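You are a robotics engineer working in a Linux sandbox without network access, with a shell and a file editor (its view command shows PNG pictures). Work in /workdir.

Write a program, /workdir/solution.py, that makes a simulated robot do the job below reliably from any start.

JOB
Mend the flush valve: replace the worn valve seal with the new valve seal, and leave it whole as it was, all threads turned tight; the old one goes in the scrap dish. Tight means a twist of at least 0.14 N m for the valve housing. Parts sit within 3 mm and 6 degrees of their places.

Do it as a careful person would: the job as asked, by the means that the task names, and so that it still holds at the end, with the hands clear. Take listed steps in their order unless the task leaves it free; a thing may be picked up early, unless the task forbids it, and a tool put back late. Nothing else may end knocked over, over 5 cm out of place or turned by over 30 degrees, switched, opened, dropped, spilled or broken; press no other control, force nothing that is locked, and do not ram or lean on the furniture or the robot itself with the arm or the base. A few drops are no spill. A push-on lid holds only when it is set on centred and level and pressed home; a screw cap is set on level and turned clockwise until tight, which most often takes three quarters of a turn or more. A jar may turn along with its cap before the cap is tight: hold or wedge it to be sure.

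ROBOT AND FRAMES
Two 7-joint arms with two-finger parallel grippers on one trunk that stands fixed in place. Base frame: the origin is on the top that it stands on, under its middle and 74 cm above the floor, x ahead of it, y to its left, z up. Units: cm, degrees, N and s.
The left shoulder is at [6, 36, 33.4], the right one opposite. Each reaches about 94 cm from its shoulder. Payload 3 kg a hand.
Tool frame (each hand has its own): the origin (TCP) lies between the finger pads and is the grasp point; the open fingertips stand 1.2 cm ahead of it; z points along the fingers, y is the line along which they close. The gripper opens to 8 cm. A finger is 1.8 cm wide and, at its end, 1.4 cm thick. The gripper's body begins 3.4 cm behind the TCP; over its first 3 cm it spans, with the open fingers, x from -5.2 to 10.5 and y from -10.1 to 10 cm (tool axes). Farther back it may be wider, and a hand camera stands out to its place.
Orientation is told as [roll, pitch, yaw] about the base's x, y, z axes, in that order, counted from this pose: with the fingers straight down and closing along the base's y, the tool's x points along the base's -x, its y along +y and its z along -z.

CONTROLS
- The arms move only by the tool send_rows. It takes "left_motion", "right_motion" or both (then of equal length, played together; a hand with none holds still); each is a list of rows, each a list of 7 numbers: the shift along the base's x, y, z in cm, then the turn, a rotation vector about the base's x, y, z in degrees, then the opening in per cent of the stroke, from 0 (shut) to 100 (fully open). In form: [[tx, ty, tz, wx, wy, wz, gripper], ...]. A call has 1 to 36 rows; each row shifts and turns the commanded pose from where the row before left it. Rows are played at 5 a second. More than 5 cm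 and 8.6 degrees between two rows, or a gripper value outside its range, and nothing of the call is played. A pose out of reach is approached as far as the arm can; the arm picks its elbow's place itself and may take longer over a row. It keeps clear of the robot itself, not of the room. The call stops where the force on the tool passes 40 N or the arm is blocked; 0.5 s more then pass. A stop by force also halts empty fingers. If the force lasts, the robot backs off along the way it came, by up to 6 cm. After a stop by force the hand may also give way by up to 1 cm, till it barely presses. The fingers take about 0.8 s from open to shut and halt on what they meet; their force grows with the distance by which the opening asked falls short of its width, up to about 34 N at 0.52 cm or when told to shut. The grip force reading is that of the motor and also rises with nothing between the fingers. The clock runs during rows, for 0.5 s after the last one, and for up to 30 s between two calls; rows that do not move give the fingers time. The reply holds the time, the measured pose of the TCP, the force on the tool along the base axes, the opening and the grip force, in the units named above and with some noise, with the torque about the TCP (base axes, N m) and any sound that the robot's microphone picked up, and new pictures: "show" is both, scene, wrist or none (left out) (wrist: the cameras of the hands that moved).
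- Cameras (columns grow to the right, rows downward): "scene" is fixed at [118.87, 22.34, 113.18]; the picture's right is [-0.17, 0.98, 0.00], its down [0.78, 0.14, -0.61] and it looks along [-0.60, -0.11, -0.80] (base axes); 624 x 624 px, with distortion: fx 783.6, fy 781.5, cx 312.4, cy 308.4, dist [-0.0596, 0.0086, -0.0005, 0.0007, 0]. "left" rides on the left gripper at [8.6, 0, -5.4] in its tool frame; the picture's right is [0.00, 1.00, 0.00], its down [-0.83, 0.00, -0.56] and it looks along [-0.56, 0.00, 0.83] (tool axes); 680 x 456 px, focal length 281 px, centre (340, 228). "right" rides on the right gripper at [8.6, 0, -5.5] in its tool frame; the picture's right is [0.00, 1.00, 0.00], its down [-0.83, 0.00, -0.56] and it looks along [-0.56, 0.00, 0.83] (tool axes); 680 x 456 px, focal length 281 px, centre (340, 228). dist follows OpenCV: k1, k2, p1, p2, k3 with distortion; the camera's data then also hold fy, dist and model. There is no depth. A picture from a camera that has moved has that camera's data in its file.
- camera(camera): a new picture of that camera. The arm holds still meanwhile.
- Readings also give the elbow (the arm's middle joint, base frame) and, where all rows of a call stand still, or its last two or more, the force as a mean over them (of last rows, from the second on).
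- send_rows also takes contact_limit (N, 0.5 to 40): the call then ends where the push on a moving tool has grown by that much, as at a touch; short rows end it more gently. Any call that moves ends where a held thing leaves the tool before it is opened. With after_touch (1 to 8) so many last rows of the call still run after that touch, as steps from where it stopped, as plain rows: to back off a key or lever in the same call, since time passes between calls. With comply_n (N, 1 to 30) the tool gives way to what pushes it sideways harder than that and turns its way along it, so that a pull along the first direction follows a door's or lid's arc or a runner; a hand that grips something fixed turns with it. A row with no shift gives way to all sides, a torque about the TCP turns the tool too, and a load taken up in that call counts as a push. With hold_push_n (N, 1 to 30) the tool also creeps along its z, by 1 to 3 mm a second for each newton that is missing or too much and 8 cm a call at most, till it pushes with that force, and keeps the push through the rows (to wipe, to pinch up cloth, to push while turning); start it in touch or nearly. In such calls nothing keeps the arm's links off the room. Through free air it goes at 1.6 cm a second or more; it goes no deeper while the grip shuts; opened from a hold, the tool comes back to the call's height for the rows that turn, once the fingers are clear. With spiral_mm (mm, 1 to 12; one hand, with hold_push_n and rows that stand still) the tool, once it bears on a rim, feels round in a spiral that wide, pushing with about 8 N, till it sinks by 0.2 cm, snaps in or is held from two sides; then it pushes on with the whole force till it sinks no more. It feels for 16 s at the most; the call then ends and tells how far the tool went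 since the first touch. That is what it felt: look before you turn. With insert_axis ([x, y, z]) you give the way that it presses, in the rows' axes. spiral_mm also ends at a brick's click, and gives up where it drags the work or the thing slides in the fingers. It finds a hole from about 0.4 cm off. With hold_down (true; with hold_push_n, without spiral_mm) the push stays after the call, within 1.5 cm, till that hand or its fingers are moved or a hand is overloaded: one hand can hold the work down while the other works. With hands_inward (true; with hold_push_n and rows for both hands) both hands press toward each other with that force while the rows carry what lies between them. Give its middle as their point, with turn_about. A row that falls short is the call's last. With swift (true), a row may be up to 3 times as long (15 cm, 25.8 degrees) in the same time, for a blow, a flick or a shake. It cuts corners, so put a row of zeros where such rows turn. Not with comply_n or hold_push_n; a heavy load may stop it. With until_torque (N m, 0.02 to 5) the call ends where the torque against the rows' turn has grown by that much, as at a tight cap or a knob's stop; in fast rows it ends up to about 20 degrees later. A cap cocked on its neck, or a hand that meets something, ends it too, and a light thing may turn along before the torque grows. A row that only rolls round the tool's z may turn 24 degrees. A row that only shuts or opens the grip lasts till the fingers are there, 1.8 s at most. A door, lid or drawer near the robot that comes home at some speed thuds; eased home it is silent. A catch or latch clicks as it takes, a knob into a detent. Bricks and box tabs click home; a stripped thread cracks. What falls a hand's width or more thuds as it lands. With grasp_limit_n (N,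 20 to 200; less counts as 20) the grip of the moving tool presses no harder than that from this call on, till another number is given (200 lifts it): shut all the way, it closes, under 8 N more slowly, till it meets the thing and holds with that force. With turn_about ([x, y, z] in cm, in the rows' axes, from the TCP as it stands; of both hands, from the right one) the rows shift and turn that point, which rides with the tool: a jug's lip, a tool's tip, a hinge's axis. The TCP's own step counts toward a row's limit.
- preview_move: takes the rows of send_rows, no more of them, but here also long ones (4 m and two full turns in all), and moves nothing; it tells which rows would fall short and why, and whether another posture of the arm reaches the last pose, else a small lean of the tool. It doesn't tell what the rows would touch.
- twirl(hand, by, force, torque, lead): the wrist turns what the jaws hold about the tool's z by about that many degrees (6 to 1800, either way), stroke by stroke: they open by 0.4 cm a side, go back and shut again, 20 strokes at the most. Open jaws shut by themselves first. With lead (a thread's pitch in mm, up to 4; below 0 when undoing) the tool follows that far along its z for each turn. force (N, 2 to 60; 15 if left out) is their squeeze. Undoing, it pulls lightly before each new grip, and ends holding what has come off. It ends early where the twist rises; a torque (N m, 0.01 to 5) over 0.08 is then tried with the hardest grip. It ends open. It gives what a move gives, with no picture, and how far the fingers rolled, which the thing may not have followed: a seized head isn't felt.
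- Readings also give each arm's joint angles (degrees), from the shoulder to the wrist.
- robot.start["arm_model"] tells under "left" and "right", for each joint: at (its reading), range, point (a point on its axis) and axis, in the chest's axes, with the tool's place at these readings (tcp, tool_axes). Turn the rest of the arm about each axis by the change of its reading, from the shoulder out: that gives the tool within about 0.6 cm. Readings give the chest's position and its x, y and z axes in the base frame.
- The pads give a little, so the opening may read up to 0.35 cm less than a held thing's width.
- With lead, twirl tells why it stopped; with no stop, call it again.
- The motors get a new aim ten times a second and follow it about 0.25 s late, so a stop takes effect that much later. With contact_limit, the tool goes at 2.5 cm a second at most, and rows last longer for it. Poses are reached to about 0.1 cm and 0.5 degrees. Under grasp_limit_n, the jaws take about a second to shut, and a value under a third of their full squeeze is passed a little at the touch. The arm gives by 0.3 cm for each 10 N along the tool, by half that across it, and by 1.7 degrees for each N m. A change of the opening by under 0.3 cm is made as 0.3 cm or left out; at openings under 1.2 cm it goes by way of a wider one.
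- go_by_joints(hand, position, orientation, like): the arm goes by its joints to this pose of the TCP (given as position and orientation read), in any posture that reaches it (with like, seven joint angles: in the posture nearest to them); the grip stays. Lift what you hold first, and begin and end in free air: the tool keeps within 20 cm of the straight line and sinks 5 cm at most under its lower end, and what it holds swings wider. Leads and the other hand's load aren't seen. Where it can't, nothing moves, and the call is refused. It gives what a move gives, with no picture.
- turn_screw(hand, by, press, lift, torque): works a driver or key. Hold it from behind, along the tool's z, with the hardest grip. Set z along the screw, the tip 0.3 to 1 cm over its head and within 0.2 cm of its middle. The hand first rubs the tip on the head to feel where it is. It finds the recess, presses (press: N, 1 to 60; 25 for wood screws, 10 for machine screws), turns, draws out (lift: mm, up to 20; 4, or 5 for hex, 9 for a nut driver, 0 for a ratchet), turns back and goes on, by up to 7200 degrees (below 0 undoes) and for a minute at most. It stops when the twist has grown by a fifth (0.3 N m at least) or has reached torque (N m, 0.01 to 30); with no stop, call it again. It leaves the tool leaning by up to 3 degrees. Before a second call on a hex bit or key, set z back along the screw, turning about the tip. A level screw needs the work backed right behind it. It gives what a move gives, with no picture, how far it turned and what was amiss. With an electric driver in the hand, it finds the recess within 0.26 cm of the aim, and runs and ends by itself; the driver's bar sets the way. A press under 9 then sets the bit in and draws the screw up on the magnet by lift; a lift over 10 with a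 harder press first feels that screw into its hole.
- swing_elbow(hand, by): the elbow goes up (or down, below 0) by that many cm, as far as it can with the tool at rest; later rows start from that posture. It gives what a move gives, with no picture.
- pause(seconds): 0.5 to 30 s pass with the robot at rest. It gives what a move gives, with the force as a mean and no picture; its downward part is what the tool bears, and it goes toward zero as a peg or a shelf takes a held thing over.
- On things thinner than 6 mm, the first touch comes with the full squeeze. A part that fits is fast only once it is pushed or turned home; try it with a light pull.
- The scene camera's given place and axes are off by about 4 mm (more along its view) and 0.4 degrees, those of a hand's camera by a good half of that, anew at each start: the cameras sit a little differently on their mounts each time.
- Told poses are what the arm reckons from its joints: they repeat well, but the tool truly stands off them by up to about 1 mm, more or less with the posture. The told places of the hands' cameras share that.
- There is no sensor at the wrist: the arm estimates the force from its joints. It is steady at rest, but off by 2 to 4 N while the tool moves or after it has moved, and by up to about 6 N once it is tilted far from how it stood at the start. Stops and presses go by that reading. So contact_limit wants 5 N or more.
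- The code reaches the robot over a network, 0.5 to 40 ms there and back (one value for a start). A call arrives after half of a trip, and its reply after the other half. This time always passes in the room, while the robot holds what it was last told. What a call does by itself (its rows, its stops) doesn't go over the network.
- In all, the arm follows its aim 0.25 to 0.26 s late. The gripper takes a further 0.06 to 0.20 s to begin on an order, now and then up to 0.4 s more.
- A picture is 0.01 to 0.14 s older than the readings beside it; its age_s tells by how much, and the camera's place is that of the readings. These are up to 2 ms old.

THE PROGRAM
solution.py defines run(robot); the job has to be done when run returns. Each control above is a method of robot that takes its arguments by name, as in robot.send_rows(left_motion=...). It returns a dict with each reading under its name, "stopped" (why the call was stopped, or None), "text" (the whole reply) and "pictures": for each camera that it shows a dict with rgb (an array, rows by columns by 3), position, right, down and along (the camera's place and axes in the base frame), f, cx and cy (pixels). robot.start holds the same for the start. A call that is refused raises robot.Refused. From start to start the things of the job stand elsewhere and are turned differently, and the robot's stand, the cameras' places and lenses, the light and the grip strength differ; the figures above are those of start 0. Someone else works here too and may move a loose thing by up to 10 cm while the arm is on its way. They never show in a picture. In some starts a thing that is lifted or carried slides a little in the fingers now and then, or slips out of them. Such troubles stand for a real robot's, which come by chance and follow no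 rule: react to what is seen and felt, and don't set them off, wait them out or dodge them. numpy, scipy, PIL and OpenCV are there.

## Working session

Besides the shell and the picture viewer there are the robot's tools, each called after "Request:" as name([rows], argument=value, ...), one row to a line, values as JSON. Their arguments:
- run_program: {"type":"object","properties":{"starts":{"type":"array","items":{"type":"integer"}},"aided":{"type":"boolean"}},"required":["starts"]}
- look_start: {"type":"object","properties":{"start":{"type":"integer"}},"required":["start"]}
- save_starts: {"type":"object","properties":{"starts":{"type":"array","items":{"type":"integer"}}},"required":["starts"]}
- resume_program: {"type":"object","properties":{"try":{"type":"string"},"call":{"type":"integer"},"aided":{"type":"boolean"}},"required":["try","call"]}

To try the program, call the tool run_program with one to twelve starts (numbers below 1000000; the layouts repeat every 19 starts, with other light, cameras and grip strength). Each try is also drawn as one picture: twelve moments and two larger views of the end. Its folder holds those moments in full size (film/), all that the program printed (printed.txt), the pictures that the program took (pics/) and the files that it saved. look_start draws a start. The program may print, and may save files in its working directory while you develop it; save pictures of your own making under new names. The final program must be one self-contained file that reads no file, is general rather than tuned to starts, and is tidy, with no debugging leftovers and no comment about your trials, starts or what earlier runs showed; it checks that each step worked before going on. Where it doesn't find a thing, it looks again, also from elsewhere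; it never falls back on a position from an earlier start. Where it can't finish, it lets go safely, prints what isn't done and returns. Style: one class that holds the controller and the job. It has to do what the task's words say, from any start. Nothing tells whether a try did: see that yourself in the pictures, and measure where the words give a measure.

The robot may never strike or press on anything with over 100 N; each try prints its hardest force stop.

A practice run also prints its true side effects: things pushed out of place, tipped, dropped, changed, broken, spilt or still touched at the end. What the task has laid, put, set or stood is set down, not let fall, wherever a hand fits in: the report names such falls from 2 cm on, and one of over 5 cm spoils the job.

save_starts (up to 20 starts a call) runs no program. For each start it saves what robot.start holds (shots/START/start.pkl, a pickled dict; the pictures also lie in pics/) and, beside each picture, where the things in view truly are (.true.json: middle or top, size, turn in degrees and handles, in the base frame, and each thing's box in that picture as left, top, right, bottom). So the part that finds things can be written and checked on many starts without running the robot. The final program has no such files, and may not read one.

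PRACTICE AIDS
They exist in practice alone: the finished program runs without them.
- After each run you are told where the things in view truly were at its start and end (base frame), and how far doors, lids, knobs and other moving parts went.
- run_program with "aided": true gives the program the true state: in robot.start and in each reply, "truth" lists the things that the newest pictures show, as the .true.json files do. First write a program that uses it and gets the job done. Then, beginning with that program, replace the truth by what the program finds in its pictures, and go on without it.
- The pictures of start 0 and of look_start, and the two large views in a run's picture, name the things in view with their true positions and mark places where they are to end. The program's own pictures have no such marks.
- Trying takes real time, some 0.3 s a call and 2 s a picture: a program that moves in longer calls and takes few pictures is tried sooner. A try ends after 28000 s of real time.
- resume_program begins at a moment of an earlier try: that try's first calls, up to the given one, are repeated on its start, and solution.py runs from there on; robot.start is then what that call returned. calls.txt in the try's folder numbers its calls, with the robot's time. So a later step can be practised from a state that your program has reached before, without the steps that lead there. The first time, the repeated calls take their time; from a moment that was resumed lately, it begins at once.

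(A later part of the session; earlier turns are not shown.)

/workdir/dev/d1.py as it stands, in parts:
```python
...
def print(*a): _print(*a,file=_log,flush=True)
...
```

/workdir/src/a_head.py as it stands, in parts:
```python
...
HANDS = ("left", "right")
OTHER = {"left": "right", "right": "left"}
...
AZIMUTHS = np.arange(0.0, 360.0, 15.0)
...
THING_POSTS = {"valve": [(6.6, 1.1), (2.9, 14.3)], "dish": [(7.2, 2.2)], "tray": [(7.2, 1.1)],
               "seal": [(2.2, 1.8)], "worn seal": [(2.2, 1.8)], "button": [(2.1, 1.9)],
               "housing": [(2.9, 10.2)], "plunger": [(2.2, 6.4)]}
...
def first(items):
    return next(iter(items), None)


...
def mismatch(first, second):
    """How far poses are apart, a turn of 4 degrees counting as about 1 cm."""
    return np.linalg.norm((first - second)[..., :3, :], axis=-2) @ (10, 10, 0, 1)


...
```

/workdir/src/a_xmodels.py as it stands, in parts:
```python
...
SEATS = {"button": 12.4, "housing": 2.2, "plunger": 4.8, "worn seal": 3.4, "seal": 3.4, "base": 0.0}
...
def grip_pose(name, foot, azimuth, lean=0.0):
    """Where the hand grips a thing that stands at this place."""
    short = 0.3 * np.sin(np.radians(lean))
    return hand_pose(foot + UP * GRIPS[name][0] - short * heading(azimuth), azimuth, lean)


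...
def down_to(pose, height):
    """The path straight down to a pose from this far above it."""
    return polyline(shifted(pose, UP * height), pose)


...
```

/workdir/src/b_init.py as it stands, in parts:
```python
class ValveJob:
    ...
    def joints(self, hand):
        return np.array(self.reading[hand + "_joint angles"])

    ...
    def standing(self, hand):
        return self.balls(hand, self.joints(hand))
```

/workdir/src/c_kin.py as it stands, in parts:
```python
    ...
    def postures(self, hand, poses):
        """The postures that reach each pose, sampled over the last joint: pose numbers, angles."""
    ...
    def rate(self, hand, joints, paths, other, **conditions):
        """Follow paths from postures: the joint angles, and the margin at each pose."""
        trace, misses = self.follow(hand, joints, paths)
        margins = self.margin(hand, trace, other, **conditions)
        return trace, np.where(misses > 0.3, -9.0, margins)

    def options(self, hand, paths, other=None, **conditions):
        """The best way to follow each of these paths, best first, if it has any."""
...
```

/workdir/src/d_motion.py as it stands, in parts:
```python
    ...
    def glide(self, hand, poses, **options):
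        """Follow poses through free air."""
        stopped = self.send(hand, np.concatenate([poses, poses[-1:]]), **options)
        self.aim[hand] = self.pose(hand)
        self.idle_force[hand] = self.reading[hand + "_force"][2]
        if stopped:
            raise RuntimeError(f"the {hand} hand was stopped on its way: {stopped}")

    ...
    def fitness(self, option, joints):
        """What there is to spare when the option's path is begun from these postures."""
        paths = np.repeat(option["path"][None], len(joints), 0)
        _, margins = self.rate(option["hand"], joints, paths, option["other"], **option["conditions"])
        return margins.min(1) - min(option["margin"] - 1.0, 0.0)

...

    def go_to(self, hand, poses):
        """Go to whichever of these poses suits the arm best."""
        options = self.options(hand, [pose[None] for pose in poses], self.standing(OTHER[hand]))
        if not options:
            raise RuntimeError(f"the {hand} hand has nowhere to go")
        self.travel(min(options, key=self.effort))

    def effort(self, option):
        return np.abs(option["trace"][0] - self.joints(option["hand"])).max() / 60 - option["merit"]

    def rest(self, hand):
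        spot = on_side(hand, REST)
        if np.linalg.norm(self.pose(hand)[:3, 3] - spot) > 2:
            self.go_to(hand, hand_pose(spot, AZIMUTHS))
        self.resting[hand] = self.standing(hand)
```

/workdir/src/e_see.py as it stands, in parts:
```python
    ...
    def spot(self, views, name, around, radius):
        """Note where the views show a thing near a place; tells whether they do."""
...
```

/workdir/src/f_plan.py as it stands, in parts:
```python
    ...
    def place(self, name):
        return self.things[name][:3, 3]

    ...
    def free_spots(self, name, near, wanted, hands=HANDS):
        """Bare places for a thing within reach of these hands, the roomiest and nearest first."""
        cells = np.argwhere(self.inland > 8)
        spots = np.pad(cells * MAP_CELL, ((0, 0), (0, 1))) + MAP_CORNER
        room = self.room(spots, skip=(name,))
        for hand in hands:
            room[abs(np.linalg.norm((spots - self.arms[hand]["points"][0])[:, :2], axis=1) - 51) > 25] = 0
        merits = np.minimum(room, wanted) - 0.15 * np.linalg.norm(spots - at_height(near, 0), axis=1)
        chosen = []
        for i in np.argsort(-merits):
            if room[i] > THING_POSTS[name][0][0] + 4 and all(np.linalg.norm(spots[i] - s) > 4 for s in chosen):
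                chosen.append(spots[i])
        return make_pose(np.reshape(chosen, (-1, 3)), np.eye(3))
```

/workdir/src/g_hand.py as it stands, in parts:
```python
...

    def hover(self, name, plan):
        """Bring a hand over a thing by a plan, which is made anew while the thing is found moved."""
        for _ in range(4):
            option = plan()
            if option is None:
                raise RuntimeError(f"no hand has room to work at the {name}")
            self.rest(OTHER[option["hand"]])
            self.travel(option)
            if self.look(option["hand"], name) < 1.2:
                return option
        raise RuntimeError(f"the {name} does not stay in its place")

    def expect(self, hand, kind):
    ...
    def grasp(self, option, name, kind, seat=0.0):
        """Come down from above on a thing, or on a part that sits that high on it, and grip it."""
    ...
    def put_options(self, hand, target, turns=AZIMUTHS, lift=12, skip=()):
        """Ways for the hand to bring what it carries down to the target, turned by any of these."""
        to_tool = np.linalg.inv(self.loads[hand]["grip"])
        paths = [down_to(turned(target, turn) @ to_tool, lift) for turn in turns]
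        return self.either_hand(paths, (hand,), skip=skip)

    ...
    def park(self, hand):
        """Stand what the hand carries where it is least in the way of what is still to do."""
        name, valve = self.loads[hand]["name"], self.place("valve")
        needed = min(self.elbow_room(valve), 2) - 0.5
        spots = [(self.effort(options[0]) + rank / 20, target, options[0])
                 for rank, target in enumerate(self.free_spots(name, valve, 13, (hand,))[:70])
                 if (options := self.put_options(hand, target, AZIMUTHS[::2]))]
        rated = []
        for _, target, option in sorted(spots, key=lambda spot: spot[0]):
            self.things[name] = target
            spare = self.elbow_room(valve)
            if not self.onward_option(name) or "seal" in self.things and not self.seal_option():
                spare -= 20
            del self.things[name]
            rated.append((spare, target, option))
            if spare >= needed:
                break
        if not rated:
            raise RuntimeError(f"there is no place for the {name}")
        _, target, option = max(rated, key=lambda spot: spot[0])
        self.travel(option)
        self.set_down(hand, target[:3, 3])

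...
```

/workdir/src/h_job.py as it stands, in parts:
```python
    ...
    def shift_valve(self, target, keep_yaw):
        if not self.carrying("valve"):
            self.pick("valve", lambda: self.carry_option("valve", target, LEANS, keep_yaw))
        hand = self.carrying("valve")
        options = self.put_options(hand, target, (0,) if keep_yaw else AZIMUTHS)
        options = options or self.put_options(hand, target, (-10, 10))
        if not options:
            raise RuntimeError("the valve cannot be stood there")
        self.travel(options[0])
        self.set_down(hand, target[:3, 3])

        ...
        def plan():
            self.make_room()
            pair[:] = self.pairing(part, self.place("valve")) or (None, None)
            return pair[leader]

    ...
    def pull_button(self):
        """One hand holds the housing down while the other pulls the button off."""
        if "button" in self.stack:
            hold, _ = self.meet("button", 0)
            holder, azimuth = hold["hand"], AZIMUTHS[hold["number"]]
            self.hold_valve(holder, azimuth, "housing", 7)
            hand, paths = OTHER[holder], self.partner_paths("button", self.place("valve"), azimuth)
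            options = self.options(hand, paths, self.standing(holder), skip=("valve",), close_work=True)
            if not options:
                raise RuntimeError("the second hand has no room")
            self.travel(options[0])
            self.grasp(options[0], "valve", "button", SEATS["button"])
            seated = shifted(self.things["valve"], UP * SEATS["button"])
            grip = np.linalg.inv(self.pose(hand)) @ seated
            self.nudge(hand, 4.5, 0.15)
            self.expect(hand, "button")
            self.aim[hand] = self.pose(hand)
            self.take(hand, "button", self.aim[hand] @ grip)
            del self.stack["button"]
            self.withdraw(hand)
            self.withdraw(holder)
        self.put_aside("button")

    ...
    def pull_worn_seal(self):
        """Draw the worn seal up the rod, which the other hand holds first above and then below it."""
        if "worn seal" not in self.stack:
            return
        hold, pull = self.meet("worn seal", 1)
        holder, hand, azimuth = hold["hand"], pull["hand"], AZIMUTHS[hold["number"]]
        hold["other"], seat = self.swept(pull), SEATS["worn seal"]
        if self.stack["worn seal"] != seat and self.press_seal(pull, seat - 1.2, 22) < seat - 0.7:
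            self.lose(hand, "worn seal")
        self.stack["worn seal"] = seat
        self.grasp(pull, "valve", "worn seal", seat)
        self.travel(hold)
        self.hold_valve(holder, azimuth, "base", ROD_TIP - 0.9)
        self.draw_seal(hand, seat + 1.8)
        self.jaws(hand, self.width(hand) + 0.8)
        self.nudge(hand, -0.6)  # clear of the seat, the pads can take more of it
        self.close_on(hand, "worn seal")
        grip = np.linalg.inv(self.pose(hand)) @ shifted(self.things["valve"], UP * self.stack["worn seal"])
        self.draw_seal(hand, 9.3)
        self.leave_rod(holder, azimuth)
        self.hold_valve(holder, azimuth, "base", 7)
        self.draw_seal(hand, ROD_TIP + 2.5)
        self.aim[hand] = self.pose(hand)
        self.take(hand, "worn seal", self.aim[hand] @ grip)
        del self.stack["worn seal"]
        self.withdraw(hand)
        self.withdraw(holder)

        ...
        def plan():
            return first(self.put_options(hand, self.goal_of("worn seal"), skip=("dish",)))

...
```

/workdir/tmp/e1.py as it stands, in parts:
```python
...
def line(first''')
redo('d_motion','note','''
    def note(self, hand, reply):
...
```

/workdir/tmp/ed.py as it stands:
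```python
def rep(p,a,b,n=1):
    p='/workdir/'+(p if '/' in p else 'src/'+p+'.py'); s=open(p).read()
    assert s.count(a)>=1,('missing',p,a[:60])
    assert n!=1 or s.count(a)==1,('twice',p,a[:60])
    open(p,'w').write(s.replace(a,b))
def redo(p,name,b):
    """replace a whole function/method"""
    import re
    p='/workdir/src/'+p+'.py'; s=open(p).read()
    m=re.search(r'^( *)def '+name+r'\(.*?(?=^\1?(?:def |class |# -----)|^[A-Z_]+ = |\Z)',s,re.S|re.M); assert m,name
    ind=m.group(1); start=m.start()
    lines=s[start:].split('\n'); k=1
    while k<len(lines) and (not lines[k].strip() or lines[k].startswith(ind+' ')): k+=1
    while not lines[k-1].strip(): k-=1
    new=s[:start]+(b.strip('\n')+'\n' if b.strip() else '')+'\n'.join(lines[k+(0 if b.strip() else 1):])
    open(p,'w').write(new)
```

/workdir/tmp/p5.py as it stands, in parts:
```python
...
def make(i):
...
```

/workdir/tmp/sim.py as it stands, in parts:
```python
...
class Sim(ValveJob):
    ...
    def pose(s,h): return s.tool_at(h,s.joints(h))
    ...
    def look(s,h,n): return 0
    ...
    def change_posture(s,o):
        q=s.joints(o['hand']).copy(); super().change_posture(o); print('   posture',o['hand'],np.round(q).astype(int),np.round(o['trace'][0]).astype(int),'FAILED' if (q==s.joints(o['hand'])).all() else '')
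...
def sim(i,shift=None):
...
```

View /workdir/tmp/a.png

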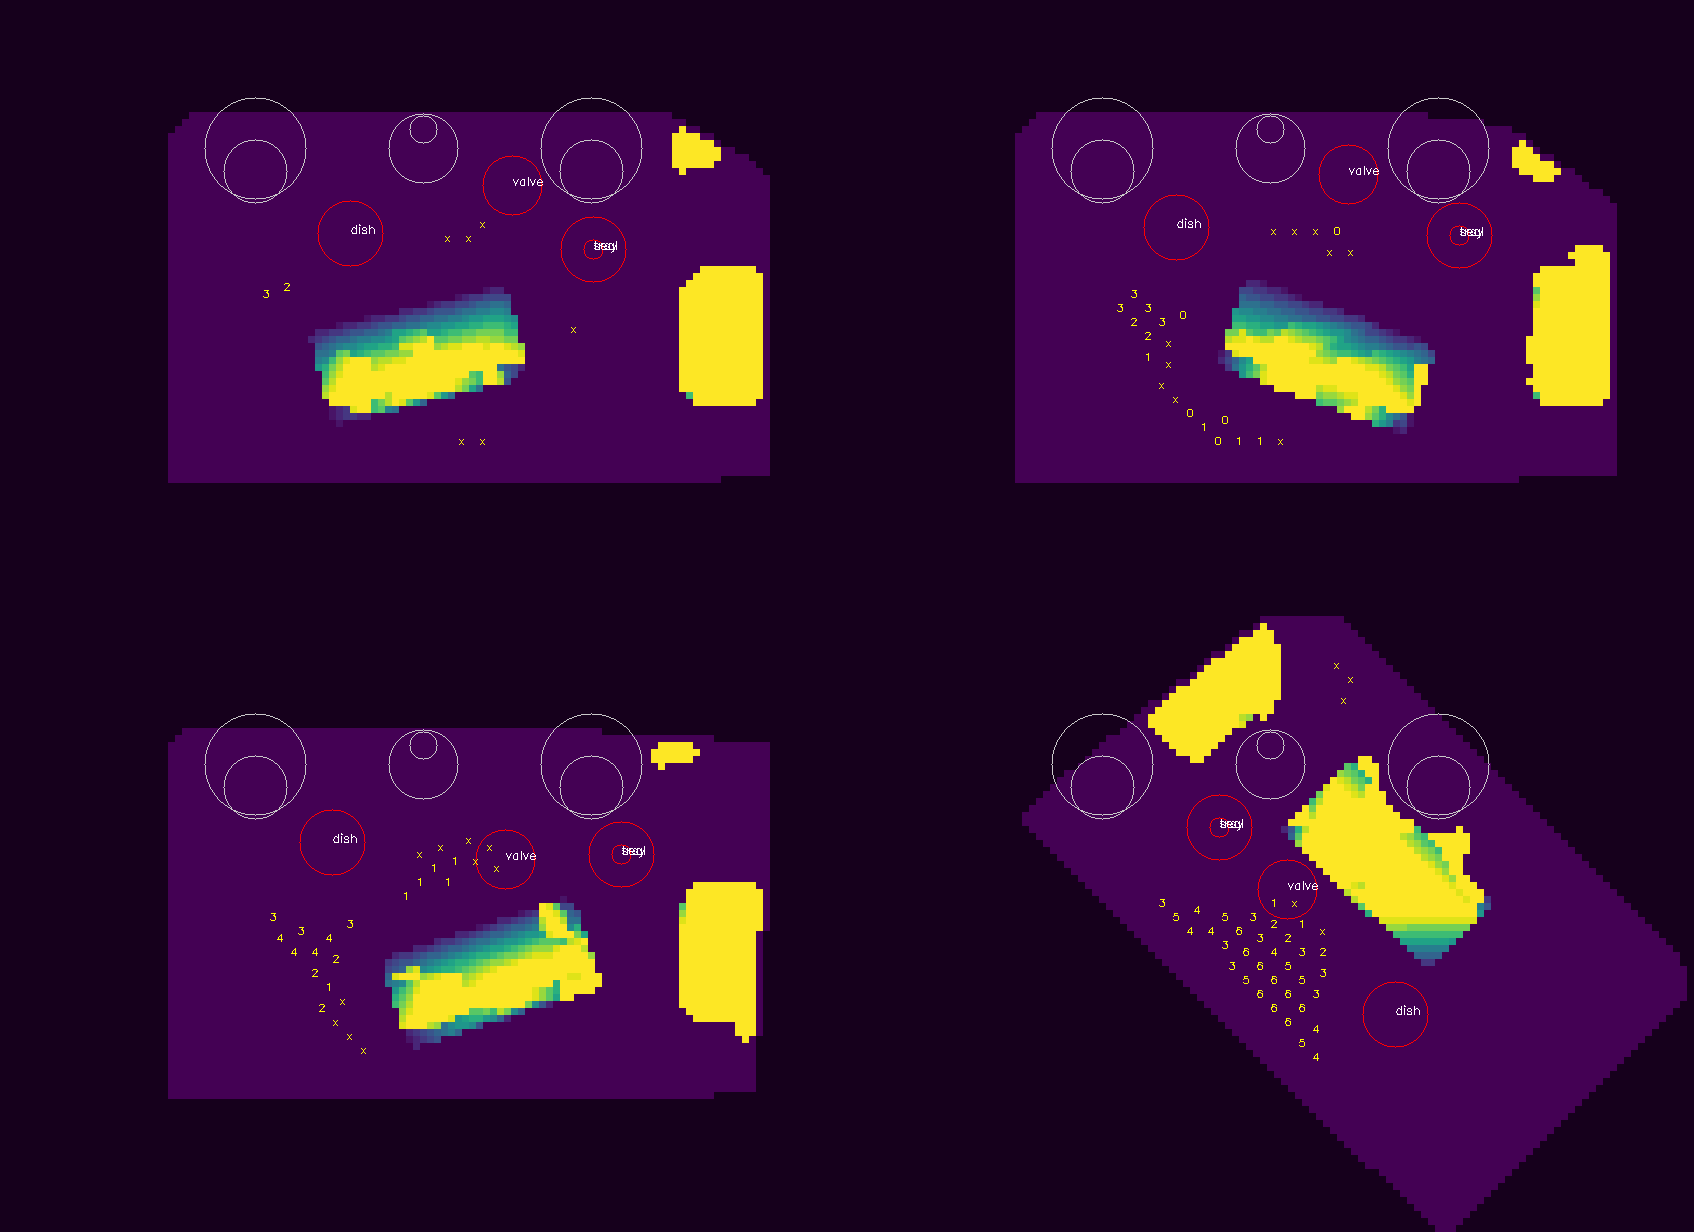

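```bash
cd /workdir && cat > tmp/e2.py <<'E'
import sys; sys.path.insert(0,'tmp')
from ed import *
rep('f_plan','- 51) > 25] = 0','- 53) > 28] = 0')
rep('f_plan','''room[i] > THING_POSTS[name][0][0] + 4 and''','''room[i] > THING_POSTS[name][0][0] + 3 and''')
redo('d_motion','travel','''
    def gets_to(self, option):
        """Try to bring a hand to the start of a planned path, in a posture that can follow it."""
        hand, goal = option["hand"], option["path"][0]
        for attempt in range(4):
            route = self.route(option) if attempt != 2 else None
            if route is None:
                self.change_posture(option)
            else:
                self.glide(hand, route)
            if mismatch(self.pose(hand), goal) < 2 and self.fitness(option, self.joints(hand)[None])[0] >= 0:
                return True
        self.shunned.append((hand, goal))
        return False

    def travel(self, options):
        """Take the first of these options that the hand gets to, and tell which it is."""
        option = first(filter(self.gets_to, options[:5]))
        if option is None:
            raise RuntimeError("the hand does not get to its work")
        return option
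''')
redo('d_motion','go_to','''
    def go_to(self, hand, poses):
        """Go to whichever of these poses suits the arm best."""
        self.travel(sorted(self.options(hand, poses[:, None], self.standing(OTHER[hand])), key=self.effort))
''')
redo('g_hand','hover','''
    def hover(self, name, plan):
        """Bring a hand over a thing by a plan, which is made anew while the thing is found moved."""
        for _ in range(8):
            option = plan()
            if option is None:
                break
            self.rest(OTHER[option["hand"]])
            if self.gets_to(option) and self.look(option["hand"], name) < 1.2:
                return option
        raise RuntimeError(f"no hand gets to work at the {name}")
''')
rep('g_hand','''        spots = [(self.effort(options[0]) + rank / 20, target, options[0])
''','''        spots = [(self.effort(options[0]) + rank / 20, target, options)
''')
rep('g_hand','''        for _, target, option in sorted(''','''        for _, target, options in sorted(''')
rep('g_hand','''rated.append((spare, target, option))''','''rated.append((spare, target, options))''')
rep('g_hand','''        _, target, option = max(rated, key=lambda spot: spot[0])
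        self.travel(option)
''','''        _, target, options = max(rated, key=lambda spot: spot[0])
        self.travel(options)
''')
rep('h_job','''        options = options or self.put_options(hand, target, (-10, 10))
        if not options:
            raise RuntimeError("the valve cannot be stood there")
        self.travel(options[0])
''','''        self.travel(options + self.put_options(hand, target, (-8, 8, -16, 16)))
''')
rep('h_job','''            options = self.options(hand, paths, self.standing(holder), skip=("valve",), close_work=True)
            if not options:
                raise RuntimeError("the second hand has no room")
            self.travel(options[0])
            self.grasp(options[0], "valve", "button", SEATS["button"])
''','''            pull = self.travel(self.options(hand, paths, self.standing(holder), skip=("valve",), close_work=True))
            self.grasp(pull, "valve", "button", SEATS["button"])
''')
rep('h_job','self.travel(hold)','self.travel([hold])')
E
python3 tmp/e2.py; (python3 tmp/sim.py 0 1 2 3 4 5 6 7 8 9 > tmp/s1.txt 2>&1 &  python3 tmp/sim.py 10 11 12 13 14 15 16 17 18 > tmp/s2.txt 2>&1; wait); cat tmp/s1.txt tmp/s2.txt | grep -v "posture.*\] $" | cut -c1-160 | awk '/^   down/{printf "%s;", $0; next} {print}' | sed 's/  */ /g'
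```

```text
START 0 [41.5 8.8] 1.7
 down button left [62. 6.] lean 0; down housing right [54. -2.] lean 0; down plunger right [63. 15.] lean 0; down worn seal left [54. 26.] lean 45; posture left [-26 29 28 118 22 68 37] [ 33 19 46 130 -14 58 15] FAILED
 posture left [-26 29 28 118 22 68 37] [ 33 19 46 130 -14 58 15] FAILED
 posture left [-26 29 28 118 22 68 37] [ 33 19 46 130 -14 58 15] FAILED
 posture left [-26 29 28 118 22 68 37] [ 33 19 46 130 -14 58 15] FAILED
 posture left [-26 29 28 118 22 68 37] [ 30 21 51 129 -22 60 7] FAILED
 posture left [-26 29 28 118 22 68 37] [ 30 21 51 129 -22 60 7] FAILED
 posture left [-26 29 28 118 22 68 37] [ 30 21 51 129 -22 60 7] FAILED
 posture left [-26 29 28 118 22 68 37] [ 30 21 51 129 -22 60 7] FAILED
 down seal left [ 38. -10.] lean 20; done 27 s rows 1612 joint moves 12
START 1 [33.9 -1.1] 2.2
 down button left [ 48. -15.] lean 0; down housing right [ 38. -21.] lean 0; down plunger right [20. -2.] lean 0; down worn seal right [60. 22.] lean 45; done 32 s rows 1570 joint moves 8
START 2 [ 8.9 19.1] -1.0
 down valve right [ 32. -32.] lean 45; down button left [24. 2.] lean 0; down housing left [48. 34.] lean 0; down plunger left [63. 42.] lean 0; down worn seal left [ 20. -15.] lean 45; down seal right [21. 14.] lean 20; posture left [-22 -42 -25 134 -17 86 20] [ -7 10 69 149 160 -29 -25] FAILED
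 posture left [-22 -42 -25 134 -17 86 20] [ -7 10 69 149 160 -29 -25] FAILED
 posture left [-22 -42 -25 134 -17 86 20] [ -7 10 69 149 160 -29 -25] FAILED
 posture left [-22 -42 -25 134 -17 86 20] [ -7 10 69 149 160 -29 -25] FAILED
 posture left [-22 -42 -25 134 -17 86 20] [ -7 10 69 149 160 -29 -145] FAILED
 posture left [-22 -42 -25 134 -17 86 20] [ -7 10 69 149 160 -29 -145] FAILED
 posture left [-22 -42 -25 134 -17 86 20] [ -7 10 69 149 160 -29 -145] FAILED
 posture left [-22 -42 -25 134 -17 86 20] [ -7 10 69 149 160 -29 -145] FAILED
Setback: no hand gets to work at the seal
 down seal right [30. -6.] lean 0; down valve right [ 9. 19.] lean 60; done 37 s rows 2027 joint moves 22
START 3 [43. 8.6] 0.7
 down button left [60. -2.] lean 0; down housing right [ 46. -15.] lean 0; down plunger right [68. 9.] lean 0; posture left [-53 -37 -4 135 -2 82 -40] [ 80 36 -8 105 -52 112 -33] FAILED
 posture left [-53 -37 -4 135 -2 82 -40] [ 80 36 -8 105 -52 112 -33] FAILED
 posture left [-53 -37 -4 135 -2 82 -40] [ 80 36 -8 105 -52 112 -33] FAILED
 posture left [-53 -37 -4 135 -2 82 -40] [ 80 36 -8 105 -52 112 -33] FAILED
Setback: the hand does not get to its work
 down valve right [ 33. -30.] lean 30; down worn seal left [59. 24.] lean 45; down valve left [43. 9.] lean 15; done 20 s rows 1772 joint moves 8
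START 4 [40.2 -4.9] 3.2
 down button left [56. 8.] lean 0; down housing left [ 33. -27.] lean 0; down plunger left [60. -3.] lean 0; down worn seal left [65. 28.] lean 45; done 13 s rows 1552 joint moves 2
START 5 [ 6.6 16.7] -1.0
 posture right [ -8 17 89 145 -55 9 -145] [ 9 -20 3 153 -16 73 -25] FAILED
 posture right [ -8 17 89 145 -55 9 -145] [ 9 -20 3 153 -16 73 -25] FAILED
 posture right [ -8 17 89 145 -55 9 -145] [ 9 -20 3 153 -16 73 -25] FAILED
 posture right [ -8 17 89 145 -55 9 -145] [ 9 -20 3 153 -16 73 -25] FAILED
 posture right [ -8 17 89 145 -55 9 -145] [ 3 -18 6 151 -9 75 -17] FAILED
 posture right [ -8 17 89 145 -55 9 -145] [ 3 -18 6 151 -9 75 -17] FAILED
 posture right [ -8 17 89 145 -55 9 -145] [ 3 -18 6 151 -9 75 -17] FAILED
 posture right [ -8 17 89 145 -55 9 -145] [ 3 -18 6 151 -9 75 -17] FAILED
 posture right [ -8 17 89 145 -55 9 -145] [ -3 -17 9 149 -3 77 -9] FAILED
 posture right [ -8 17 89 145 -55 9 -145] [ -3 -17 9 149 -3 77 -9] FAILED
 posture right [ -8 17 89 145 -55 9 -145] [ -3 -17 9 149 -3 77 -9] FAILED
 posture right [ -8 17 89 145 -55 9 -145] [ -3 -17 9 149 -3 77 -9] FAILED
 posture right [ -8 17 89 145 -55 9 -145] [ -9 -16 11 149 4 77 -1] FAILED
 posture right [ -8 17 89 145 -55 9 -145] [ -9 -16 11 149 4 77 -1] FAILED
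 posture right [ -8 17 89 145 -55 9 -145] [ -9 -16 11 149 4 77 -1] FAILED
 posture right [ -8 17 89 145 -55 9 -145] [ -9 -16 11 149 4 77 -1] FAILED
 posture right [ -8 17 89 145 -55 9 -145] [-15 -17 13 150 10 77 7] FAILED
 posture right [ -8 17 89 145 -55 9 -145] [-15 -17 13 150 10 77 7] FAILED
 posture right [ -8 17 89 145 -55 9 -145] [-15 -17 13 150 10 77 7] FAILED
 posture right [ -8 17 89 145 -55 9 -145] [-15 -17 13 150 10 77 7] FAILED
Setback: the hand does not get to its work
 posture right [ -24 29 110 143 -53 25 -149] [-20 -19 15 151 17 76 15] FAILED
 posture right [ -24 29 110 143 -53 25 -149] [-20 -19 15 151 17 76 15] FAILED
 posture right [ -24 29 110 143 -53 25 -149] [-20 -19 15 151 17 76 15] FAILED
 posture right [ -24 29 110 143 -53 25 -149] [-20 -19 15 151 17 76 15] FAILED
 posture right [ -24 29 110 143 -53 25 -149] [-24 -21 16 154 23 74 23] FAILED
 posture right [ -24 29 110 143 -53 25 -149] [-24 -21 16 154 23 74 23] FAILED
 posture right [ -24 29 110 143 -53 25 -149] [-24 -21 16 154 23 74 23] FAILED
 posture right [ -24 29 110 143 -53 25 -149] [-24 -21 16 154 23 74 23] FAILED
 posture right [ -24 29 110 143 -53 25 -149] [-78 -54 64 153 55 99 7] FAILED
 posture right [ -24 29 110 143 -53 25 -149] [-78 -54 64 153 55 99 7] FAILED
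 posture right [ -24 29 110 143 -53 25 -149] [-78 -54 64 153 55 99 7] FAILED
 posture right [ -24 29 110 143 -53 25 -149] [-78 -54 64 153 55 99 7] FAILED
 posture right [ -24 29 110 143 -53 25 -149] [ 76 -43 -59 153 -47 90 -9] FAILED
 posture right [ -24 29 110 143 -53 25 -149] [ 76 -43 -59 153 -47 90 -9] FAILED
 posture right [ -24 29 110 143 -53 25 -149] [ 76 -43 -59 153 -47 90 -9] FAILED
 posture right [ -24 29 110 143 -53 25 -149] [ 76 -43 -59 153 -47 90 -9] FAILED
 posture right [ -24 29 110 143 -53 25 -149] [-82 -65 64 156 64 106 15] FAILED
 posture right [ -24 29 110 143 -53 25 -149] [-82 -65 64 156 64 106 15] FAILED
 posture right [ -24 29 110 143 -53 25 -149] [-82 -65 64 156 64 106 15] FAILED
 posture right [ -24 29 110 143 -53 25 -149] [-82 -65 64 156 64 106 15] FAILED
Setback: the hand does not get to its work
 posture right [ -24 29 110 143 -53 25 -149] [ 64 -37 -46 158 -47 81 -25] FAILED
 posture right [ -24 29 110 143 -53 25 -149] [ 64 -37 -46 158 -47 81 -25] FAILED
 posture right [ -24 29 110 143 -53 25 -149] [ 64 -37 -46 158 -47 81 -25] FAILED
 posture right [ -24 29 110 143 -53 25 -149] [ 64 -37 -46 158 -47 81 -25] FAILED
 posture right [ -24 29 110 143 -53 25 -149] [ 47 -35 -30 163 -47 71 -41] FAILED
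 posture right [ -24 29 110 143 -53 25 -149] [ 47 -35 -30 163 -47 71 -41] FAILED
 posture right [ -24 29 110 143 -53 25 -149] [ 47 -35 -30 163 -47 71 -41] FAILED
 posture right [ -24 29 110 143 -53 25 -149] [ 47 -35 -30 163 -47 71 -41] FAILED
 posture right [ -24 29 110 143 -53 25 -149] [ -33 -33 31 159 -153 -22 -9] FAILED
 posture right [ -24 29 110 143 -53 25 -149] [ -33 -33 31 159 -153 -22 -9] FAILED
 posture right [ -24 29 110 143 -53 25 -149] [ -33 -33 31 159 -153 -22 -9] FAILED
 posture right [ -24 29 110 143 -53 25 -149] [ -33 -33 31 159 -153 -22 -9] FAILED
 posture right [ -24 29 110 143 -53 25 -149] [-89 -86 65 160 76 123 23] FAILED
 posture right [ -24 29 110 143 -53 25 -149] [-89 -86 65 160 76 123 23] FAILED
 posture right [ -24 29 110 143 -53 25 -149] [-89 -86 65 160 76 123 23] FAILED
 posture right [ -24 29 110 143 -53 25 -149] [-89 -86 65 160 76 123 23] FAILED
 posture right [ -24 29 110 143 -53 25 -149] [ 52 -43 -35 167 -57 71 -49] FAILED
 posture right [ -24 29 110 143 -53 25 -149] [ 52 -43 -35 167 -57 71 -49] FAILED
 posture right [ -24 29 110 143 -53 25 -149] [ 52 -43 -35 167 -57 71 -49] FAILED
 posture right [ -24 29 110 143 -53 25 -149] [ 52 -43 -35 167 -57 71 -49] FAILED
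Setback: the hand does not get to its work
 posture right [ -24 29 110 143 -53 25 -149] [ -44 -36 48 156 -157 -25 15] FAILED
 posture right [ -24 29 110 143 -53 25 -149] [ -44 -36 48 156 -157 -25 15] FAILED
 posture right [ -24 29 110 143 -53 25 -149] [ -44 -36 48 156 -157 -25 15] FAILED
 posture right [ -24 29 110 143 -53 25 -149] [ -44 -36 48 156 -157 -25 15] FAILED
 posture right [ -24 29 110 143 -53 25 -149] [ 36 -32 -24 161 149 -21 23] FAILED
 posture right [ -24 29 110 143 -53 25 -149] [ 36 -32 -24 161 149 -21 23] FAILED
 posture right [ -24 29 110 143 -53 25 -149] [ 36 -32 -24 161 149 -21 23] FAILED
 posture right [ -24 29 110 143 -53 25 -149] [ 36 -32 -24 161 149 -21 23] FAILED
 posture right [ -24 29 110 143 -53 25 -149] [ 51 -39 -43 159 145 -26 7] FAILED
 posture right [ -24 29 110 143 -53 25 -149] [ 51 -39 -43 159 145 -26 7] FAILED
 posture right [ -24 29 110 143 -53 25 -149] [ 51 -39 -43 159 145 -26 7] FAILED
 posture right [ -24 29 110 143 -53 25 -149] [ 51 -39 -43 159 145 -26 7] FAILED
 posture right [ -24 29 110 143 -53 25 -149] [-86 -91 64 165 83 122 39] FAILED
 posture right [ -24 29 110 143 -53 25 -149] [-86 -91 64 165 83 122 39] FAILED
 posture right [ -24 29 110 143 -53 25 -149] [-86 -91 64 165 83 122 39] FAILED
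 posture right [ -24 29 110 143 -53 25 -149] [-86 -91 64 165 83 122 39] FAILED
 posture right [ -24 29 110 143 -53 25 -149] [ 45 -35 -35 160 146 -23 15] FAILED
 posture right [ -24 29 110 143 -53 25 -149] [ 45 -35 -35 160 146 -23 15] FAILED
 posture right [ -24 29 110 143 -53 25 -149] [ 45 -35 -35 160 146 -23 15] FAILED
 posture right [ -24 29 110 143 -53 25 -149] [ 45 -35 -35 160 146 -23 15] FAILED
Setback: the hand does not get to its work
Setback: the hand does not get to its work
FAILED pull the button off
 done 54 s rows 45 joint moves 4
START 6 [42.5 -4.5] 2.5
 down button left [57. 9.] lean 0; down housing left [60. -3.] lean 0; down plunger left [ 33. -30.] lean 0; down worn seal left [65. 29.] lean 45; done 13 s rows 1460 joint moves 4
START 7 [ 49. -17.7] 2.7
 down button right [54. 2.] lean 0; down housing right [ 58. -48.] lean 0; down plunger right [ 63. -30.] lean 0; down worn seal right [40. 25.] lean 45; done 12 s rows 1485 joint moves 0
START 8 [53. 8.9] 2.9
 down button left [54. -9.] lean 0; down housing right [27. 0.] lean 0; down plunger right [69. 8.] lean 0; down worn seal left [62. 28.] lean 45; done 23 s rows 1625 joint moves 10
START 9 [35.5 3.4] 0.1
 down valve right [40. -2.] lean 0; down button left [64. 3.] lean 0; down housing right [64. 12.] lean 0; down plunger right [56. -3.] lean 0; down worn seal left [52. 20.] lean 45; posture left [-13 22 20 128 42 58 38] [ 50 20 31 129 18 34 79] FAILED
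 posture left [-13 22 20 128 42 58 38] [ 50 20 31 129 18 34 79] FAILED
 posture left [-13 22 20 128 42 58 38] [ 50 20 31 129 18 34 79] FAILED
 posture left [-13 22 20 128 42 58 38] [ 50 20 31 129 18 34 79] FAILED
 posture left [-13 22 20 128 42 58 38] [ 64 19 17 125 22 42 63] FAILED
 posture left [-13 22 20 128 42 58 38] [ 64 19 17 125 22 42 63] FAILED
 posture left [-13 22 20 128 42 58 38] [ 64 19 17 125 22 42 63] FAILED
 posture left [-13 22 20 128 42 58 38] [ 64 19 17 125 22 42 63] FAILED
 posture left [-13 22 20 128 42 58 38] [ 60 17 22 132 27 28 87] FAILED
 posture left [-13 22 20 128 42 58 38] [ 60 17 22 132 27 28 87] FAILED
 posture left [-13 22 20 128 42 58 38] [ 60 17 22 132 27 28 87] FAILED
 posture left [-13 22 20 128 42 58 38] [ 60 17 22 132 27 28 87] FAILED
 down seal left [ 30. -26.] lean 40; down valve right [35. 3.] lean 0; done 28 s rows 1782 joint moves 6
START 10 [40.9 5.9] 2.9
 down button left [62. 6.] lean 0; down housing right [21. 4.] lean 0; down plunger right [54. 12.] lean 0; down worn seal left [57. 26.] lean 45; done 23 s rows 1588 joint moves 4
START 11 [ 52.6 -14.7] 2.8
 down button right [ 63. -45.] lean 0; down housing right [ 63. -30.] lean 0; down plunger right [ 54. -58.] lean 0; down worn seal right [44. 15.] lean 45; done 13 s rows 1492 joint moves 0
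START 12 [38.7 10.5] -1.0
 down valve right [42. 0.] lean 0; down button left [64. 6.] lean 0; down housing left [58. -4.] lean 0; down plunger left [ 30. -33.] lean 0; down worn seal left [60. 28.] lean 45; down valve right [39. 10.] lean 0; done 20 s rows 1676 joint moves 4
START 13 [43.9 1. ] 2.9
 down button left [ 32. -20.] lean 0; down housing left [62. -2.] lean 0; down plunger right [69. 12.] lean 0; down worn seal left [55. 17.] lean 45; posture left [-36 29 46 129 37 42 52] [ 70 17 11 129 29 36 71] FAILED
 posture left [-36 29 46 129 37 42 52] [ 70 17 11 129 29 36 71] FAILED
 posture left [-36 29 46 129 37 42 52] [ 70 17 11 129 29 36 71] FAILED
 posture left [-36 29 46 129 37 42 52] [ 70 17 11 129 29 36 71] FAILED
 posture left [-36 29 46 129 37 42 52] [ 61 19 19 126 21 42 63] FAILED
 posture left [-36 29 46 129 37 42 52] [ 61 19 19 126 21 42 63] FAILED
 posture left [-36 29 46 129 37 42 52] [ 61 19 19 126 21 42 63] FAILED
 posture left [-36 29 46 129 37 42 52] [ 61 19 19 126 21 42 63] FAILED
 posture left [-36 29 46 129 37 42 52] [ 57 17 25 133 27 27 87] FAILED
 posture left [-36 29 46 129 37 42 52] [ 57 17 25 133 27 27 87] FAILED
 posture left [-36 29 46 129 37 42 52] [ 57 17 25 133 27 27 87] FAILED
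 posture left [-36 29 46 129 37 42 52] [ 57 17 25 133 27 27 87] FAILED
 posture left [-36 29 46 129 37 42 52] [ 95 29 -19 108 -152 -27 -33] FAILED
 posture left [-36 29 46 129 37 42 52] [ 95 29 -19 108 -152 -27 -33] FAILED
 posture left [-36 29 46 129 37 42 52] [ 95 29 -19 108 -152 -27 -33] FAILED
 posture left [-36 29 46 129 37 42 52] [ 95 29 -19 108 -152 -27 -33] FAILED
 posture left [-36 29 46 129 37 42 52] [ 82 29 -6 107 -154 -29 -49] FAILED
 posture left [-36 29 46 129 37 42 52] [ 82 29 -6 107 -154 -29 -49] FAILED
 posture left [-36 29 46 129 37 42 52] [ 82 29 -6 107 -154 -29 -49] FAILED
 posture left [-36 29 46 129 37 42 52] [ 82 29 -6 107 -154 -29 -49] FAILED
 posture left [-36 29 46 129 37 42 52] [ 35 29 41 121 25 51 55] FAILED
 posture left [-36 29 46 129 37 42 52] [ 35 29 41 121 25 51 55] FAILED
 posture left [-36 29 46 129 37 42 52] [ 35 29 41 121 25 51 55] FAILED
 posture left [-36 29 46 129 37 42 52] [ 35 29 41 121 25 51 55] FAILED
 posture left [-36 29 46 129 37 42 52] [ 75 20 0 126 56 51 47] FAILED
 posture left [-36 29 46 129 37 42 52] [ 75 20 0 126 56 51 47] FAILED
 posture left [-36 29 46 129 37 42 52] [ 75 20 0 126 56 51 47] FAILED
 posture left [-36 29 46 129 37 42 52] [ 75 20 0 126 56 51 47] FAILED
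 posture left [-36 29 46 129 37 42 52] [ 30 37 47 114 9 60 55] FAILED
 posture left [-36 29 46 129 37 42 52] [ 30 37 47 114 9 60 55] FAILED
 posture left [-36 29 46 129 37 42 52] [ 30 37 47 114 9 60 55] FAILED
 posture left [-36 29 46 129 37 42 52] [ 30 37 47 114 9 60 55] FAILED
Setback: no hand gets to work at the seal
 down seal right [ 45. -18.] lean 40; done 30 s rows 1716 joint moves 0
START 14 [48.2 -7.8] 4.8
 down button right [ 64. -20.] lean 0; down housing right [39. 9.] lean 0; down plunger left [ 51. -22.] lean 0; down worn seal right [21. 4.] lean 45; done 11 s rows 1678 joint moves 0
START 15 [21.4 17.6] -1.0
 down valve right [ 42. -24.] lean 0; down button left [30. -6.] lean 0; down housing left [20. 0.] lean 0; down plunger left [ 57. -21.] lean 0; down worn seal left [ 19. -19.] lean 45; posture left [ 53 28 14 118 49 54 46] [ 66 -37 -88 161 -36 90 23] FAILED
 posture left [ 53 28 14 118 49 54 46] [ 66 -37 -88 161 -36 90 23] FAILED
 posture left [ 53 28 14 118 49 54 46] [ 66 -37 -88 161 -36 90 23] FAILED
 posture left [ 53 28 14 118 49 54 46] [ 66 -37 -88 161 -36 90 23] FAILED
Setback: no hand gets to work at the seal
Setback: no hand gets to work at the seal
Setback: no hand gets to work at the seal
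Setback: no hand gets to work at the seal
Setback: no hand gets to work at the seal
FAILED put the new seal on
 done 29 s rows 954 joint moves 6
START 16 [ 49.8 -15.3] 3.5
 down button left [60. 2.] lean 0; down housing left [63. 15.] lean 0; down plunger left [48. 6.] lean 0; down worn seal left [47. 26.] lean 45; done 11 s rows 1520 joint moves 0
START 17 [53.4 8.1] 2.8
 down button left [ 51. -12.] lean 0; down housing right [32. 3.] lean 0; down plunger right [69. 6.] lean 0; down worn seal left [63. 30.] lean 45; done 17 s rows 1572 joint moves 6
START 18 [27.8 3.7] -1.0
 down valve right [42. 0.] lean 0; down button left [ 34. -18.] lean 0; down housing left [62. 6.] lean 0; down plunger left [74. 18.] lean 0; down worn seal left [55. 28.] lean 45; down seal left [ 26. -30.] lean 20; down valve left [28. 4.] lean 45; done 17 s rows 1730 joint moves 0
```

```bash
cd /workdir && cat > tmp/t7.py <<'E'
exec(open('tmp/sim.py').read().rsplit('if __name__',1)[0])
for i in (15,5,2):
    j=make(i); print(i,j.place('seal')); v=j.things.pop('valve')
    for h in HANDS:
      for lean in (-30,-15,0,15,30,40,50):
        paths=np.array([down_to(grip_pose('seal',j.place('seal'),az,lean),12) for az in AZIMUTHS])
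        n,q=j.postures(h,paths[:,-1])
        if not len(n): continue
        tr,m=j.rate(h,q,paths[n][:,::-1],j.resting[OTHER[h]],skip=('seal','tray'))
        mm=m.min(1); nat=np.abs(q[:,4])<110
        b=np.argsort(-mm-10*nat)[:1]
        print('  ',h,lean,[(AZIMUTHS[n[k]].item(),m[k].round(1).tolist(),q[k].round().astype(int).tolist()) for k in b])
E
python3 tmp/t7.py
```

```text
15 [20.32 42.38  0.4 ]
   left -30 [(105.0, [-3.3, -2.4, -1.8, -2.8], [125, -34, 163, 164, -110, -27, -41])]
   left -15 [(45.0, [-0.6, -1.8, -3.2, -3.1], [5, 33, -49, 166, -105, -26, -73])]
   left 0 [(180.0, [-2.1, -9.0, -9.0, -9.0], [-70, 17, 20, 170, -137, 9, 87])]
   left 15 [(180.0, [-1.0, -1.7, -1.9, -3.7], [26, 35, -57, 166, -108, -23, 79])]
   left 30 [(270.0, [-0.8, -1.8, -2.5, -2.6], [-119, -55, 111, 173, 96, 81, -17])]
   left 40 [(195.0, [0.4, -0.2, -0.5, -0.5], [-17, 14, -3, 168, -5, 38, -1])]
   left 50 [(180.0, [0.7, 0.9, 1.5, 1.4], [93, -43, -125, 158, -55, 72, 31])]
   right -30 [(330.0, [-1.5, -2.2, -2.4, -2.5], [62, 73, 22, 57, 11, 48, -89])]
   right -15 [(345.0, [-3.0, -2.6, -3.7, -3.8], [-122, -89, -123, 36, -46, 69, -81])]
   right 0 [(240.0, [-7.4, -6.8, -7.1, -7.6], [-117, -91, -118, 31, -66, 75, 31])]
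   right 15 [(165.0, [-3.7, -3.8, -4.2, -4.2], [-117, -83, -142, 37, -25, 65, 95])]
   right 30 [(150.0, [-2.0, -1.8, -2.1, -2.3], [58, 75, 30, 57, 1, 48, 95])]
   right 40 [(150.0, [-2.5, -1.9, -1.8, -0.3], [77, 72, -8, 54, 57, 58, 71])]
   right 50 [(105.0, [-2.7, -2.7, -2.7, -2.7], [-135, -78, -141, 81, -39, -6, -201])]
5 [19.66 40.59  0.4 ]
   left -30 [(300.0, [-2.0, -2.0, -2.0, -2.9], [7, 35, 23, 166, 107, -29, 47])]
   left -15 [(30.0, [-1.6, -1.5, -2.0, -3.0], [12, 31, -49, 168, -106, -23, -81])]
   left 0 [(180.0, [-3.0, -9.0, -9.0, -9.0], [34, 17, -24, 172, 139, 10, -129])]
   left 15 [(180.0, [-2.1, -2.1, -2.1, -2.3], [-42, 29, 44, 168, 108, -20, -105])]
   left 30 [(210.0, [-0.2, -1.2, -1.8, -1.8], [73, 41, -64, 171, 73, 57, -41])]
   left 40 [(210.0, [1.6, 1.2, 0.9, 0.7], [-94, -86, 115, 163, 83, 106, -49])]
   left 50 [(195.0, [1.3, 2.1, 1.8, 1.6], [74, 64, -61, 157, 62, 83, -49])]
   right -30 [(345.0, [-0.2, 0.2, -1.1, -1.2], [-136, -96, -104, 50, -55, 68, -81])]
   right -15 [(300.0, [-2.9, -2.9, -3.8, -5.1], [-141, -91, -109, 67, -79, 58, -17])]
   right 0 [(300.0, [-8.3, -8.3, -8.3, -8.6], [-77, -80, 131, 52, 54, 66, -57])]
   right 15 [(90.0, [-3.8, -3.8, -3.8, -5.6], [-138, -81, -121, 71, -75, 50, -161])]
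   right 30 [(165.0, [0.8, -0.6, -1.8, -1.9], [46, 88, 61, 51, -37, 63, 95])]
   right 40 [(165.0, [1.3, 2.1, 1.0, 0.8], [46, 90, 60, 48, -25, 64, 87])]
   right 50 [(165.0, [1.6, 3.2, 3.2, 3.0], [-124, -85, -146, 40, 16, 69, 71])]
2 [22.63 36.46  0.4 ]
   left -30 [(15.0, [-0.9, -1.5, -1.6, -1.5], [143, -12, -154, 174, -6, 26, -169])]
   left -15 [(45.0, [0.9, -0.2, -0.7, -1.6], [7, 27, -36, 166, -107, -21, -57])]
   left 0 [(195.0, [-2.1, -9.0, -9.0, -7.6], [-16, 17, 2, 164, -158, 2, -201])]
   left 15 [(135.0, [-1.1, -0.6, -1.4, -3.2], [-125, -34, 122, 166, -110, -18, 63])]
   left 30 [(210.0, [0.5, -0.4, -0.9, -1.0], [83, 43, -66, 168, 75, 62, -33])]
   left 40 [(210.0, [2.0, 1.2, 0.7, 0.5], [74, 47, -63, 162, 67, 72, -33])]
   left 50 [(180.0, [2.7, 2.9, 2.4, 2.1], [101, -49, -123, 155, -51, 72, 39])]
   right -30 [(300.0, [2.2, 2.2, 2.2, 2.2], [-144, -70, -136, 89, -40, 20, -33])]
   right -15 [(300.0, [1.1, 1.1, 0.8, -0.1], [-148, -81, -118, 79, -70, 50, -17])]
   right 0 [(285.0, [-1.3, -2.7, -4.6, -5.0], [-141, -87, -110, 67, -80, 73, -1])]
   right 15 [(120.0, [1.0, 1.1, 0.1, -1.1], [38, 73, 50, 80, -56, 42, -201])]
   right 30 [(180.0, [1.9, 1.6, 0.9, 1.2], [-137, -85, -122, 54, -34, 71, 79])]
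   right 40 [(180.0, [2.1, 2.3, 2.4, 2.3], [-124, -80, -151, 42, 8, 77, 63])]
   right 50 [(165.0, [1.8, 3.0, 4.1, 3.5], [66, 70, 1, 58, 52, 72, 55])]
```

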